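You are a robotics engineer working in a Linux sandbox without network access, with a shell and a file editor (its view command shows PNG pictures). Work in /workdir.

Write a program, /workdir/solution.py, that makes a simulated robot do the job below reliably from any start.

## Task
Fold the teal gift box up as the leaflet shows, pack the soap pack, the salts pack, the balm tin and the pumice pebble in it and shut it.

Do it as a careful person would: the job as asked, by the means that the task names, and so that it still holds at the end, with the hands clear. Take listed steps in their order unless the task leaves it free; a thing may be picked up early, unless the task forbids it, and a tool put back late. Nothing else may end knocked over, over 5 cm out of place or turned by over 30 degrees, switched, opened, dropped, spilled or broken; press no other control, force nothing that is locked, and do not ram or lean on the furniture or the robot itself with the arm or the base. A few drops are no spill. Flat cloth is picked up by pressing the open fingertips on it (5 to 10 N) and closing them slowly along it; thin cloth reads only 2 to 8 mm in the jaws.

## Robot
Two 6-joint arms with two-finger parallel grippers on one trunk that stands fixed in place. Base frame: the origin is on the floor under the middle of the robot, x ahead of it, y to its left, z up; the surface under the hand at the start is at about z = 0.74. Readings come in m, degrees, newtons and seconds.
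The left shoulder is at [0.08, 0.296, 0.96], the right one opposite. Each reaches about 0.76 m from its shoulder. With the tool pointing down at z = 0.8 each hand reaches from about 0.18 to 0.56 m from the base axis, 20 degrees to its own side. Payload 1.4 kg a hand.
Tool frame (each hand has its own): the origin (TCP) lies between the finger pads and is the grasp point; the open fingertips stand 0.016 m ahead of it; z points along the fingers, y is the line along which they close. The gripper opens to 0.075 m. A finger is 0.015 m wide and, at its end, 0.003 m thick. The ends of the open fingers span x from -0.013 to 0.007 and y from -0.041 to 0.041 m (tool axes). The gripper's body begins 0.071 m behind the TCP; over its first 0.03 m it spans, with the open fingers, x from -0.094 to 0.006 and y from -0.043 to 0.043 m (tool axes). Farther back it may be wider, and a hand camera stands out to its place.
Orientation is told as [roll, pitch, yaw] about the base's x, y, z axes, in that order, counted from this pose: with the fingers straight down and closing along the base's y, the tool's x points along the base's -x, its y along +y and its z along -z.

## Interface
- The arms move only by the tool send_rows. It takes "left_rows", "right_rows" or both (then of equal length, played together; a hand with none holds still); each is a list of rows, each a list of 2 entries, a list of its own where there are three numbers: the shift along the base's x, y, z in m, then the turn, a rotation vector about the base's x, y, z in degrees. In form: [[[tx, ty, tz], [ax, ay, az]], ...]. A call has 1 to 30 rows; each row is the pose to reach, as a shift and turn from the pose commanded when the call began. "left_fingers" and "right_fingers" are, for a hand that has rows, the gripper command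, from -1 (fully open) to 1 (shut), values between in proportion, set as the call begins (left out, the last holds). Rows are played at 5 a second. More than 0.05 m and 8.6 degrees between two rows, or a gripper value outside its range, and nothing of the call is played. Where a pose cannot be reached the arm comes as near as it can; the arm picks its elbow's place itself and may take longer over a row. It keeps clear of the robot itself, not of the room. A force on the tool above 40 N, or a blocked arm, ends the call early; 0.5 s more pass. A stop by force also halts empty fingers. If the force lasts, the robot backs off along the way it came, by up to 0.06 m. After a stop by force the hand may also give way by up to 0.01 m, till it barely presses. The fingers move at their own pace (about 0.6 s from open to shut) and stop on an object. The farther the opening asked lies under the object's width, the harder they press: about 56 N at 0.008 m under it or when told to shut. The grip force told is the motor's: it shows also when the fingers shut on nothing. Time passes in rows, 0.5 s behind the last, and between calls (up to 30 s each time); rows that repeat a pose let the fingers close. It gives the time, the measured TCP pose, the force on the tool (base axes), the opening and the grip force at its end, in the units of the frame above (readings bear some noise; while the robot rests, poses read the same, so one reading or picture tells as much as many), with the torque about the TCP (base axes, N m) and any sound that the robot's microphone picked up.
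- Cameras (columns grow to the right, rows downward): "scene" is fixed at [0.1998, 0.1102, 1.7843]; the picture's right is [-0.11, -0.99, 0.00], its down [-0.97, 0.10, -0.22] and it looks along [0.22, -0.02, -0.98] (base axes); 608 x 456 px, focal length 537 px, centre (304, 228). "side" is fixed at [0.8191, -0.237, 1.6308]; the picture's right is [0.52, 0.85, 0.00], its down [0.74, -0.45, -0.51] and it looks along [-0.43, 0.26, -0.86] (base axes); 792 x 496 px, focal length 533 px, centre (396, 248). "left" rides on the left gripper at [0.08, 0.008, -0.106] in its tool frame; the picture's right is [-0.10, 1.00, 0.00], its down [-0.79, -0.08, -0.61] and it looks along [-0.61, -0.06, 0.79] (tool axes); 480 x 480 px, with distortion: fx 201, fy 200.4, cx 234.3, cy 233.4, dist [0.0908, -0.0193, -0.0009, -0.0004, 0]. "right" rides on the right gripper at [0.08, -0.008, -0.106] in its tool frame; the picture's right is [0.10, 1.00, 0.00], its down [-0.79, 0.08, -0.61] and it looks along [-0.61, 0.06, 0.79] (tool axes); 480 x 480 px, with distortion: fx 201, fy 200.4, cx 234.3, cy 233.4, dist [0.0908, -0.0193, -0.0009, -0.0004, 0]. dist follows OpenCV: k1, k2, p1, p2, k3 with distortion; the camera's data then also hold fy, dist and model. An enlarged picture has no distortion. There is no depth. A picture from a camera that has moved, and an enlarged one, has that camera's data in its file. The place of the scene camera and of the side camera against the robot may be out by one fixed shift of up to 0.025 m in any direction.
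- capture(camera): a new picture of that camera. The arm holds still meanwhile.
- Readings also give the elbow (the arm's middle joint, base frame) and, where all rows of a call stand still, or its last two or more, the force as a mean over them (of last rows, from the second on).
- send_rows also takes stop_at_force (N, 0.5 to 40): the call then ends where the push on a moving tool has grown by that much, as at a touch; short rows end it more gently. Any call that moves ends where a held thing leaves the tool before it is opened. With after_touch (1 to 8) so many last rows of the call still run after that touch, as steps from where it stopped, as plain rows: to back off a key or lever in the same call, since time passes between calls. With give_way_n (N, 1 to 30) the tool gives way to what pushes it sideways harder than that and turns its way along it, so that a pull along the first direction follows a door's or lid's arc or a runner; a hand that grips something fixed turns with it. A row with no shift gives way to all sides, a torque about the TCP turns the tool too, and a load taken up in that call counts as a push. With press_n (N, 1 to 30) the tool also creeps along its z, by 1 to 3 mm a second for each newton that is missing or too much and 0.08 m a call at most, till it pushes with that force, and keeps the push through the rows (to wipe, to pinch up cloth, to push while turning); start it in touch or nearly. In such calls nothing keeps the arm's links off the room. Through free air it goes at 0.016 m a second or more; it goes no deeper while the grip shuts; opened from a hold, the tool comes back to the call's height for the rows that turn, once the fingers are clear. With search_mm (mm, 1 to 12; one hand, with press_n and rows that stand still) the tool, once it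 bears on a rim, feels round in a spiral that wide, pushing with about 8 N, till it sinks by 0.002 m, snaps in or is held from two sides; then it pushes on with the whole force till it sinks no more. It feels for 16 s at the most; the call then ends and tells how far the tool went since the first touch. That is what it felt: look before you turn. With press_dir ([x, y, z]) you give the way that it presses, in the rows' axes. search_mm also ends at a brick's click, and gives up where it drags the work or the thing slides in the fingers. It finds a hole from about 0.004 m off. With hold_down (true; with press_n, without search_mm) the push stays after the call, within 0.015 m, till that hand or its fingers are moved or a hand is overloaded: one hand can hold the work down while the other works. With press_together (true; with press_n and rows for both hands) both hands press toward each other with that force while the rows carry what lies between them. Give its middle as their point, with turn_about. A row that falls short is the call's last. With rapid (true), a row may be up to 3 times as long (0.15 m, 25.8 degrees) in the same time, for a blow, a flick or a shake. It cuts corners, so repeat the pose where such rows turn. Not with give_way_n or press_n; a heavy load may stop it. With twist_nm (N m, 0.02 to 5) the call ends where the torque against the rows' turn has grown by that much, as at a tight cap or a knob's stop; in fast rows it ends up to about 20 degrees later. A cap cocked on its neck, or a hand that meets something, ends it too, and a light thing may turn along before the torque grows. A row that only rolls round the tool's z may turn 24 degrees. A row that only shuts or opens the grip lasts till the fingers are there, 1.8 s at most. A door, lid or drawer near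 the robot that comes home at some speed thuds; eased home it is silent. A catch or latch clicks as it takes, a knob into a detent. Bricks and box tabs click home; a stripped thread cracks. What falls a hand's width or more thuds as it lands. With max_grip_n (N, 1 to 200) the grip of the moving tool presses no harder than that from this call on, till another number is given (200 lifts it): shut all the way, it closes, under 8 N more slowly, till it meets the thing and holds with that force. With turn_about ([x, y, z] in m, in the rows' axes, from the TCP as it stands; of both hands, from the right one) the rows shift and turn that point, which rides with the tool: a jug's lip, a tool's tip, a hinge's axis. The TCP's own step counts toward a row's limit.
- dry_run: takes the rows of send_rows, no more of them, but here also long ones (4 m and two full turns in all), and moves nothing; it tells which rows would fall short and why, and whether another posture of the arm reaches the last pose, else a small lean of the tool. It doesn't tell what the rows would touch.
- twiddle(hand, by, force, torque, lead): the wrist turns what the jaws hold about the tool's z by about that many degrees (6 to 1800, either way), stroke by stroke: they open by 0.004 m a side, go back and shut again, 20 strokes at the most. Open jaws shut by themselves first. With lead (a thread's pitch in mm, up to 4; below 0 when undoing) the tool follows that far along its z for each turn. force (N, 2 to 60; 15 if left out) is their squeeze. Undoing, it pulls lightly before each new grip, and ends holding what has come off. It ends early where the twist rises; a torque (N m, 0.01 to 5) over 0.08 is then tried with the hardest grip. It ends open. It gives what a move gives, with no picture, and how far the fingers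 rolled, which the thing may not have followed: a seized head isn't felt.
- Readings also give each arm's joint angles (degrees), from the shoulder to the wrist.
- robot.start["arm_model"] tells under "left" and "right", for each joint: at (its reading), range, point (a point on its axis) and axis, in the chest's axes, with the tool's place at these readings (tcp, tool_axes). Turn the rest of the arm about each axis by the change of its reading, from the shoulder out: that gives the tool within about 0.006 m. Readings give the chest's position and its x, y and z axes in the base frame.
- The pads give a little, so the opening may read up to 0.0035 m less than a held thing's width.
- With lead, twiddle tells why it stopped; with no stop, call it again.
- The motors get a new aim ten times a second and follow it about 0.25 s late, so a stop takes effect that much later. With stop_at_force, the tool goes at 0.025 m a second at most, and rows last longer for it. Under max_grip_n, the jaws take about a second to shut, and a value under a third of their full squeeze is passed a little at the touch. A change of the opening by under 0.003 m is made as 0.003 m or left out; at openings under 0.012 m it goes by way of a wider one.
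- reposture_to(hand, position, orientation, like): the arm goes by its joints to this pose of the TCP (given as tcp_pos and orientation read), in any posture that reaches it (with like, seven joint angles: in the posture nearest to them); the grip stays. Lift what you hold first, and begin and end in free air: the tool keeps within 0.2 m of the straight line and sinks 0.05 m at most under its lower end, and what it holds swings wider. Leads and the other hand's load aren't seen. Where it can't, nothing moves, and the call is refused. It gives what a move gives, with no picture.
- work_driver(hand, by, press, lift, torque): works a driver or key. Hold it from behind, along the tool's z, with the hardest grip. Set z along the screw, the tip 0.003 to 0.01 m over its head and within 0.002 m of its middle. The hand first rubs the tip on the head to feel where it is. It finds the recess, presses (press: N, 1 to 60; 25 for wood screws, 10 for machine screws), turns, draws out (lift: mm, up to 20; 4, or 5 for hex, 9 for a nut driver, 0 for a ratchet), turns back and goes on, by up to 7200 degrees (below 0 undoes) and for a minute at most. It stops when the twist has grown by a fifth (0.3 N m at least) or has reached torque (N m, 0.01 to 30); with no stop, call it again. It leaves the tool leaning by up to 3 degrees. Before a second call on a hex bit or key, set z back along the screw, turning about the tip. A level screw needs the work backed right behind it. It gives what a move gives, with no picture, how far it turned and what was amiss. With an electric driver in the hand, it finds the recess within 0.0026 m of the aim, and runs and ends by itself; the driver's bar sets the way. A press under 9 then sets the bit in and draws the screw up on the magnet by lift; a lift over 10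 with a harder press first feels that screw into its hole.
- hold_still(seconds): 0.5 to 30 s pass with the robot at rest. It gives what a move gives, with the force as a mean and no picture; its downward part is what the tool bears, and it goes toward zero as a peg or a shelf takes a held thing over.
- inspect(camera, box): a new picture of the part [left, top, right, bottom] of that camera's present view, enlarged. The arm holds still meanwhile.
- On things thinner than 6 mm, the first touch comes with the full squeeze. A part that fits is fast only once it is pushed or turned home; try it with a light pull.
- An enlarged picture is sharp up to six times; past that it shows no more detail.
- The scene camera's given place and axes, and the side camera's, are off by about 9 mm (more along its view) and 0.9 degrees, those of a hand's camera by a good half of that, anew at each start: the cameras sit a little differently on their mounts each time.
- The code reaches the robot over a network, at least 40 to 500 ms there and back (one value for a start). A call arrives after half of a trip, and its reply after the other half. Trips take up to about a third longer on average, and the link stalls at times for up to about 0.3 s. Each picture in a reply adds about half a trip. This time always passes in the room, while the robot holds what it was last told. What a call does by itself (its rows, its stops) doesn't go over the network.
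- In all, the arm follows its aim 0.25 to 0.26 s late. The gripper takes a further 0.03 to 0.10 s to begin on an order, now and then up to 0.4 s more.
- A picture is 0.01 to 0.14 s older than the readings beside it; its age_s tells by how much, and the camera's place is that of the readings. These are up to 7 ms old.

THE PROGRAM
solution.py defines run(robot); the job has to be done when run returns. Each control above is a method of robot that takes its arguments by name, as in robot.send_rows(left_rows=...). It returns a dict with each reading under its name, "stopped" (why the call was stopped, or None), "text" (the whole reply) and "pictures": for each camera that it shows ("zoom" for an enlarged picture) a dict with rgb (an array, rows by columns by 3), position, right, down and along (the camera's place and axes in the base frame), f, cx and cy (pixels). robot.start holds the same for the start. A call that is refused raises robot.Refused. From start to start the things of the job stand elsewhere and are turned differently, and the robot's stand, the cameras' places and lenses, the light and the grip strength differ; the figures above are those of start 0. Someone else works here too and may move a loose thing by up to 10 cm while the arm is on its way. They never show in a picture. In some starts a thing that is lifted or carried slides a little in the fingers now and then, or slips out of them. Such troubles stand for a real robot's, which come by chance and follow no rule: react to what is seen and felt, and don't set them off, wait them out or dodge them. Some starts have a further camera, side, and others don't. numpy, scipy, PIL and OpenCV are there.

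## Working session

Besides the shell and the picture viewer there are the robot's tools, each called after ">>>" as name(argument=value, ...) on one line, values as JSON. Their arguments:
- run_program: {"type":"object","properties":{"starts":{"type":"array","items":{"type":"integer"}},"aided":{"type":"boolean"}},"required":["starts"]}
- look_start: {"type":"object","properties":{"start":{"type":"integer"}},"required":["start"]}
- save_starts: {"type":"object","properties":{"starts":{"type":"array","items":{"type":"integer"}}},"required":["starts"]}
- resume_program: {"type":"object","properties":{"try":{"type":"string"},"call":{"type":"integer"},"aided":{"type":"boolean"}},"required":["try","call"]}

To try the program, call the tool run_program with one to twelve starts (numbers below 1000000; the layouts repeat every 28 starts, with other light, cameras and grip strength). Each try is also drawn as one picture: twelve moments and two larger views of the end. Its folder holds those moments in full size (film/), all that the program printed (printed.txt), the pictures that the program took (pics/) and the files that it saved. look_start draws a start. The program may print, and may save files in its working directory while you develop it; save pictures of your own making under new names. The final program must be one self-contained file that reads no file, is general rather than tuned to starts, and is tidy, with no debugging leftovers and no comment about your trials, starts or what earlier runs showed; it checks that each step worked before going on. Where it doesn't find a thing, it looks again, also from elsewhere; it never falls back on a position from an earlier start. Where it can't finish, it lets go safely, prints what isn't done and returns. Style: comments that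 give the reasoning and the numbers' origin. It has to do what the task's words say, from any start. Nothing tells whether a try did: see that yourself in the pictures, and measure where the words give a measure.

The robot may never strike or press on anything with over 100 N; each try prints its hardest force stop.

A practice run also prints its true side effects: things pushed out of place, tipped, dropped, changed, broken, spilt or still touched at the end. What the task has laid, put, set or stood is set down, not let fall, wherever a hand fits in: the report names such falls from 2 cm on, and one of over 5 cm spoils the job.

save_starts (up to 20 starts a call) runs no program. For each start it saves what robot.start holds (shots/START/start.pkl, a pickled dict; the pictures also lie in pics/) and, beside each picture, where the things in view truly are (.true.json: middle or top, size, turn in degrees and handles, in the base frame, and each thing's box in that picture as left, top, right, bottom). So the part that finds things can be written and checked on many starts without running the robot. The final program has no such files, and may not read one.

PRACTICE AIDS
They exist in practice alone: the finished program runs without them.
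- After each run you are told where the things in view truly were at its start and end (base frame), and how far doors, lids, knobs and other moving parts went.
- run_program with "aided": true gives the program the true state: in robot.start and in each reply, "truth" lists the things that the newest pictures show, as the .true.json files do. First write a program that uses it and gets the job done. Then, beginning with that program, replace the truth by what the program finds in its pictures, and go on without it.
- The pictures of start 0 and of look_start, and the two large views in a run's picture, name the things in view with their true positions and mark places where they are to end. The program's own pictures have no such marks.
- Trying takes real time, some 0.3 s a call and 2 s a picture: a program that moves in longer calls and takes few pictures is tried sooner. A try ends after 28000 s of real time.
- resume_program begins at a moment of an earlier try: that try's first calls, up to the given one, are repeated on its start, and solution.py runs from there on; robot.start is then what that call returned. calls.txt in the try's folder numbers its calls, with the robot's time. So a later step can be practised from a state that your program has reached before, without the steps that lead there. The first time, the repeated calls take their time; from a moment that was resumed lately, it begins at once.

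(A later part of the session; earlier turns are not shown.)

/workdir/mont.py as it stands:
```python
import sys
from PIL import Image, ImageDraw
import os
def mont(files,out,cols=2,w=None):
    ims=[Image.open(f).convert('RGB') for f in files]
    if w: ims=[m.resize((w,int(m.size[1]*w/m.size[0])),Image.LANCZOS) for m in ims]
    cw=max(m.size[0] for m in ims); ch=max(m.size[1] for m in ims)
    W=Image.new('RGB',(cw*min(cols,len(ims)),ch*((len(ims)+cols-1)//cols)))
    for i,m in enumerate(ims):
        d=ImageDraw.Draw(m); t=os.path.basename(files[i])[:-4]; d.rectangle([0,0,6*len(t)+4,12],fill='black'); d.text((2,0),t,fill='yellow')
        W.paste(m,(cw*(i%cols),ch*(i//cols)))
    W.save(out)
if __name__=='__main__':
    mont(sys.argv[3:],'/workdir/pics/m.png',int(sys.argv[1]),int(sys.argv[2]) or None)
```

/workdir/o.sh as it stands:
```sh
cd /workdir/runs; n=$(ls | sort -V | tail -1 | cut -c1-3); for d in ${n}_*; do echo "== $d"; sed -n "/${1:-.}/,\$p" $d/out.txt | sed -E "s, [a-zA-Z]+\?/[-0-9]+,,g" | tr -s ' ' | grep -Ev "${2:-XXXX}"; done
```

```bash
cd /workdir && wc -l src/*.py dev/*.py solution.py
```

```text
   305 src/p1.py
   512 src/p2.py
  1056 src/p3.py
    11 dev/a1.py
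     7 dev/a2.py
    16 dev/a3.py
    32 dev/a4.py
    19 dev/a5.py
    11 dev/a6.py
    11 dev/a7.py
    20 dev/a8.py
    23 dev/a9.py
    22 dev/body.py
    24 dev/c1.py
    24 dev/c2.py
    25 dev/c3.py
    17 dev/c4.py
    15 dev/c5.py
    69 dev/dbg.py
    23 dev/e1.py
    16 dev/e2.py
    20 dev/e3.py
    33 dev/e4.py
    27 dev/e5.py
    22 dev/e6.py
    17 dev/e7.py
    11 dev/e8.py
     5 dev/e9.py
    41 dev/f.py
    35 dev/flat.py
    10 dev/g1.py
    16 dev/g2.py
    10 dev/g3.py
    11 dev/i1.py
    18 dev/i2.py
    22 dev/i3.py
     9 dev/i4.py
    35 dev/kin.py
    12 dev/l1.py
    16 dev/l2.py
    60 dev/lib0.py
   101 dev/lib1.py
    31 dev/lib2.py
    23 dev/m1.py
    10 dev/m2.py
    16 dev/m3.py
    15 dev/m4.py
    16 dev/m5.py
    21 dev/m6.py
     3 dev/m7.py
     9 dev/main.py
     5 dev/o.py
    11 dev/off.py
    20 dev/r1.py
    18 dev/r2.py
    13 dev/r3.py
     9 dev/r4.py
     7 dev/rep.py
    12 dev/st.py
    10 dev/t1.py
    20 dev/t2.py
    40 dev/things.py
     5 dev/tr.py
    27 dev/v1.py
    18 dev/v2.py
    12 dev/w1.py
  1947 solution.py
  5107 total
```

>>> resume_program(try="076_start0", call=562, aided=true)

```text
start 0: the program ran to its end; ended at 1515 s after 88 calls; force stops 0; side effects: none; picture: runs/077_start0/film.png
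truly, at the start (base frame, m): teal gift box middle [0.386, 0.062, 0.741], turned -159.0 degrees; soap pack middle [0.326, 0.433, 0.751], turned -120.0 degrees; teal gift box inside top [0.387, 0.061, 0.743], turned -159.0 degrees; salts pack middle [0.531, -0.302, 0.751], turned -141.0 degrees; balm tin middle [0.316, -0.292, 0.75], turned 1.0 degrees; pumice pebble middle [0.446, 0.416, 0.751], turned 67.0 degrees; teal gift box inner wall middle [0.325, 0.221, 0.741], turned to 0.0 degrees (shut 90.0, open 0.0); teal gift box right back ear middle [0.311, -0.091, 0.741], turned to 0.0 degrees (shut 90.0, open 0.0); teal gift box wall top middle [0.335, 0.196, 0.741], turned to -0.0 degrees (shut 90.0, open 0.0); teal gift box front wall middle [0.344, 0.17, 0.741], turned to -0.0 degrees (shut 90.0, open 0.0); teal gift box right lid wing middle [0.361, -0.194, 0.741], turned to 0.0 degrees (shut 90.0, open 0.0); teal gift box back wall middle [0.428, -0.046, 0.741], turned to -0.0 degrees (shut 90.0, open 0.0); teal gift box right side middle [0.269, 0.017, 0.741], turned to 0.0 degrees (shut 90.0, open 0.0); teal gift box left front ear middle [0.461, 0.217, 0.741], turned to -0.0 degrees (shut 90.0, open 0.0); teal gift box right front ear middle [0.227, 0.126, 0.741], turned to -0.0 degrees (shut 90.0, open 0.0); teal gift box lid middle [0.468, -0.149, 0.741], turned to 0.0 degrees (shut 90.0, open 0.0)
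truly, at the end (base frame, m): teal gift box middle [0.482, 0.106, 0.741], turned 158.0 degrees; soap pack middle [0.532, 0.123, 0.754], turned 159.0 degrees; teal gift box inside top [0.481, 0.104, 0.743], turned 158.0 degrees; salts pack middle [0.509, 0.063, 0.754], turned -21.0 degrees; balm tin middle [0.428, 0.089, 0.753], turned -103.0 degrees; pumice pebble middle [0.456, 0.156, 0.754], turned -22.0 degrees; teal gift box right front ear middle [0.447, 0.215, 0.766], turned to 89.6 degrees (shut 90.0, open 0.0); teal gift box right side middle [0.387, 0.143, 0.766], turned to 89.3 degrees (shut 90.0, open 0.0); teal gift box wall top middle [0.514, 0.188, 0.79], turned to 87.1 degrees (shut 90.0, open 0.0); teal gift box front wall middle [0.515, 0.191, 0.766], turned to 89.4 degrees (shut 90.0, open 0.0); teal gift box inner wall middle [0.513, 0.185, 0.766], turned to 92.0 degrees (shut 90.0, open 0.0); teal gift box right lid wing middle [0.364, 0.068, 0.861], turned to 94.7 degrees (shut 90.0, open 0.0)
truly, parts that move: teal gift box inner wall turns from 90 (shut) to 0 (open) degrees: 0 at the start, 0 to 92 on the way, 92 at the end; teal gift box right back ear turns from 90 (shut) to 0 (open) degrees: 0 at the start, 0 to 93.2 on the way, 89.1 at the end; teal gift box wall top turns from 90 (shut) to 0 (open) degrees: -0 at the start, -0 to 89.5 on the way, 87.1 at the end; teal gift box front wall turns from 90 (shut) to 0 (open) degrees: -0 at the start, -0 to 90.5 on the way, 89.4 at the end; teal gift box right lid wing turns from 90 (shut) to 0 (open) degrees: 0 at the start, 0 to 98.3 on the way, 94.7 at the end; teal gift box back wall turns from 90 (shut) to 0 (open) degrees: -0 at the start, -0 to 90.6 on the way, 83.2 at the end; teal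 gift box right side turns from 90 (shut) to 0 (open) degrees: 0 at the start, 0 to 89.3 on the way, 89.3 at the end; teal gift box left front ear turns from 90 (shut) to 0 (open) degrees: -0 at the start, -0 to 89.6 on the way, 89.6 at the end
```

```bash
cd /workdir && ./o.sh | cut -c1-260 | tail -70; ls runs/077_start0; python3 mont.py 4 380 runs/077_start0/s[0-9]*.jpg
```

```text
== 077_start0
567 pinched l p[-1 89 29] e[-1 1 -1] w9.1 g18 F[-6 0 3] B[ 6 -2 0] fw90/90 wt89/90 iw91/90 bw8/7 fs89/90 ffe90/90 fbe93/93 ns89/90 nfe90/90 nbe88/87
573 under r p[ 2 -299 13] e[2 1 2] w0.0 g44 F[ 1 -2 3] B[ 6 -2 0] lf63/64 fW97/97 nW98/99
574 up r p[ 2 -85 198] e[ 2 -2 -1] w0.0 g43 F[-7 -7 -1] B[ 6 -2 0] l9/-0
575 broken r p[ 6 -63 200] e[6 0 3] w0.0 g43 F[6 8 0] B[ 6 -2 0] l17/-0
585 ajar 1 0.64 r p[ 4 -11 82] e[ 3 -4 4] w0.0 g43 F[ -6 -11 2] B[ 6 -2 0] wt88/90 iw92/90 bw91/90 l70/71 fbe93/93
587 tuck l p[-1 74 81] e[-1 0 2] w0.0 g43 F[11 7 -1] B[ 4 -7 0] bw86/90 l78/71 lf84/64 nfe90/90
589 down l p[-1 75 74] e[-1 -1 7] w0.0 g43 F[1 2 5] B[ 4 -8 1] l81/71 lf80/64
589 flap r p[ 3 -8 74] e[ 3 -6 12] w0.0 g44 F[ -4 -11 8] B[ 4 -8 1] 
595 ajar 1 0.63 r p[ 3 0 87] e[4 3 9] w0.0 g43 F[ -6 -10 0] B[ 5 -4 0] l76/70 lf50/64 fbe90/93
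597 tuck l p[-2 77 82] e[-2 3 1] w0.0 g43 F[11 7 -1] B[ 4 -6 0] l77/70 lf84/64 ffe90/90 nfe90/90
598 tuck l p[-1 69 86] e[-1 -5 4] w0.0 g43 F[10 6 -2] B[ 1 -11 0] 
600 down l p[-5 65 72] e[ -5 -11 6] w0.0 g43 F[2 1 3] B[ -1 -16 1] l87/70 lf50/64 fs89/90
600 flap r p[ 3 -1 65] e[3 1 3] w0.0 g43 F[-5 -6 4] B[ -1 -16 1] 
604 home r p[ 4 1 61] e[4 0 9] w0.0 g43 F[-4 -6 6] B[ -1 -16 1] bw90/90 lf41/64
607 back 90 r p[ 3 2 62] e[ 3 4 10] w0.0 g43 F[-6 -8 2] B[ -1 -16 1] ns89/90
608 back 86 r p[ 4 2 64] e[4 4 6] w0.0 g43 F[6 9 0] B[ -1 -16 1] 
609 back 80 r p[ 6 0 71] e[6 3 4] w0.0 g43 F[ 6 11 -1] B[ -1 -16 1] l83/70 lf50/64
611 end r p[ 43 -586 205] e[ 6 -1 5] w0.0 g43 F[ 6 -1 2] B[ -1 -17 1] nfe90/90
{'near front ear': 89.6, 'wall top': 87.5, 'near side': 89.2, 'front wall': 89.4, 'inner wall': 91.6}
614 looked 0.80
[453. 63. -21. 90. 90. 90. 50. 53. 48. 90. 90. 93. 97. 90. 90. 87. 99.]
623 straight r p[ -2 -60 58] e[ -2 -52 -27] w0.0 g42 F[ -6 -18 1] B[17 24 -2] wt87/90 bw91/49 l54/54 lf50/47 fbe92/88 fW96/97 nbe92/87 nW98/99
627 ajar 0 0.34 r p[ 2 -14 79] e[ 2 -7 1] w0.0 g43 F[ -8 -10 0] B[28 44 -1] bw82/90 l61/69 nfe90/90
629 tuck l p[-2 65 86] e[-2 -8 2] w0.0 g43 F[ 9 9 -1] B[28 44 -1] lf140/47 fW96/97 nbe91/87
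631 down l p[-1 67 78] e[-1 -9 11] w0.0 g42 F[0 6 5] B[28 44 -1] fbe91/88 nfe90/90 nW98/99
631 flap r p[ 2 -16 78] e[ 2 -14 15] w0.0 g43 F[ -4 -13 10] B[28 44 -1] 
637 ajar 0 0.39 r p[ 3 -6 86] e[3 0 8] w0.0 g43 F[ -7 -10 2] B[28 44 -1] lf80/47 fW94/97
639 tuck l p[-1 68 94] e[-1 -5 10] w0.0 g43 F[ 5 7 -1] B[28 44 -1] lf141/47
641 down l p[ 0 70 81] e[ 0 -6 14] w0.0 g43 F[0 5 4] B[28 44 -1] lf139/47 fW94/97
641 flap r p[ 3 -7 84] e[ 3 -5 22] w0.0 g43 F[ -6 -11 11] B[28 44 -1] 
647 end r p[ 29 -573 204] e[ 4 -1 4] w0.0 g43 F[ 5 -1 0] B[29 44 -1] ns89/90 nfe90/90
{'near front ear': 89.6, 'near side': 89.3, 'wall top': 87.1, 'front wall': 89.4, 'inner wall': 92.0, 'near wing': 94.7}
650 looked 0.45
[456. 57. -21. 90. 90. 90. 90. 26. 85. 90. 90. 88. 97. 90. 90. 87. 99.]
GIVEUP the lid does not stay shut
calls.txt
film
film.png
out.txt
pics
printed.txt
s589.jpg
s600.jpg
s604.jpg
s611.jpg
s612.jpg
s631.jpg
s641.jpg
s647.jpg
s648.jpg
solution.py
track.txt
v565.jpg
v570.jpg
v585.jpg
v595.jpg
v614.jpg
v617.jpg
v622.jpg
v627.jpg
v637.jpg
v650.jpg
```

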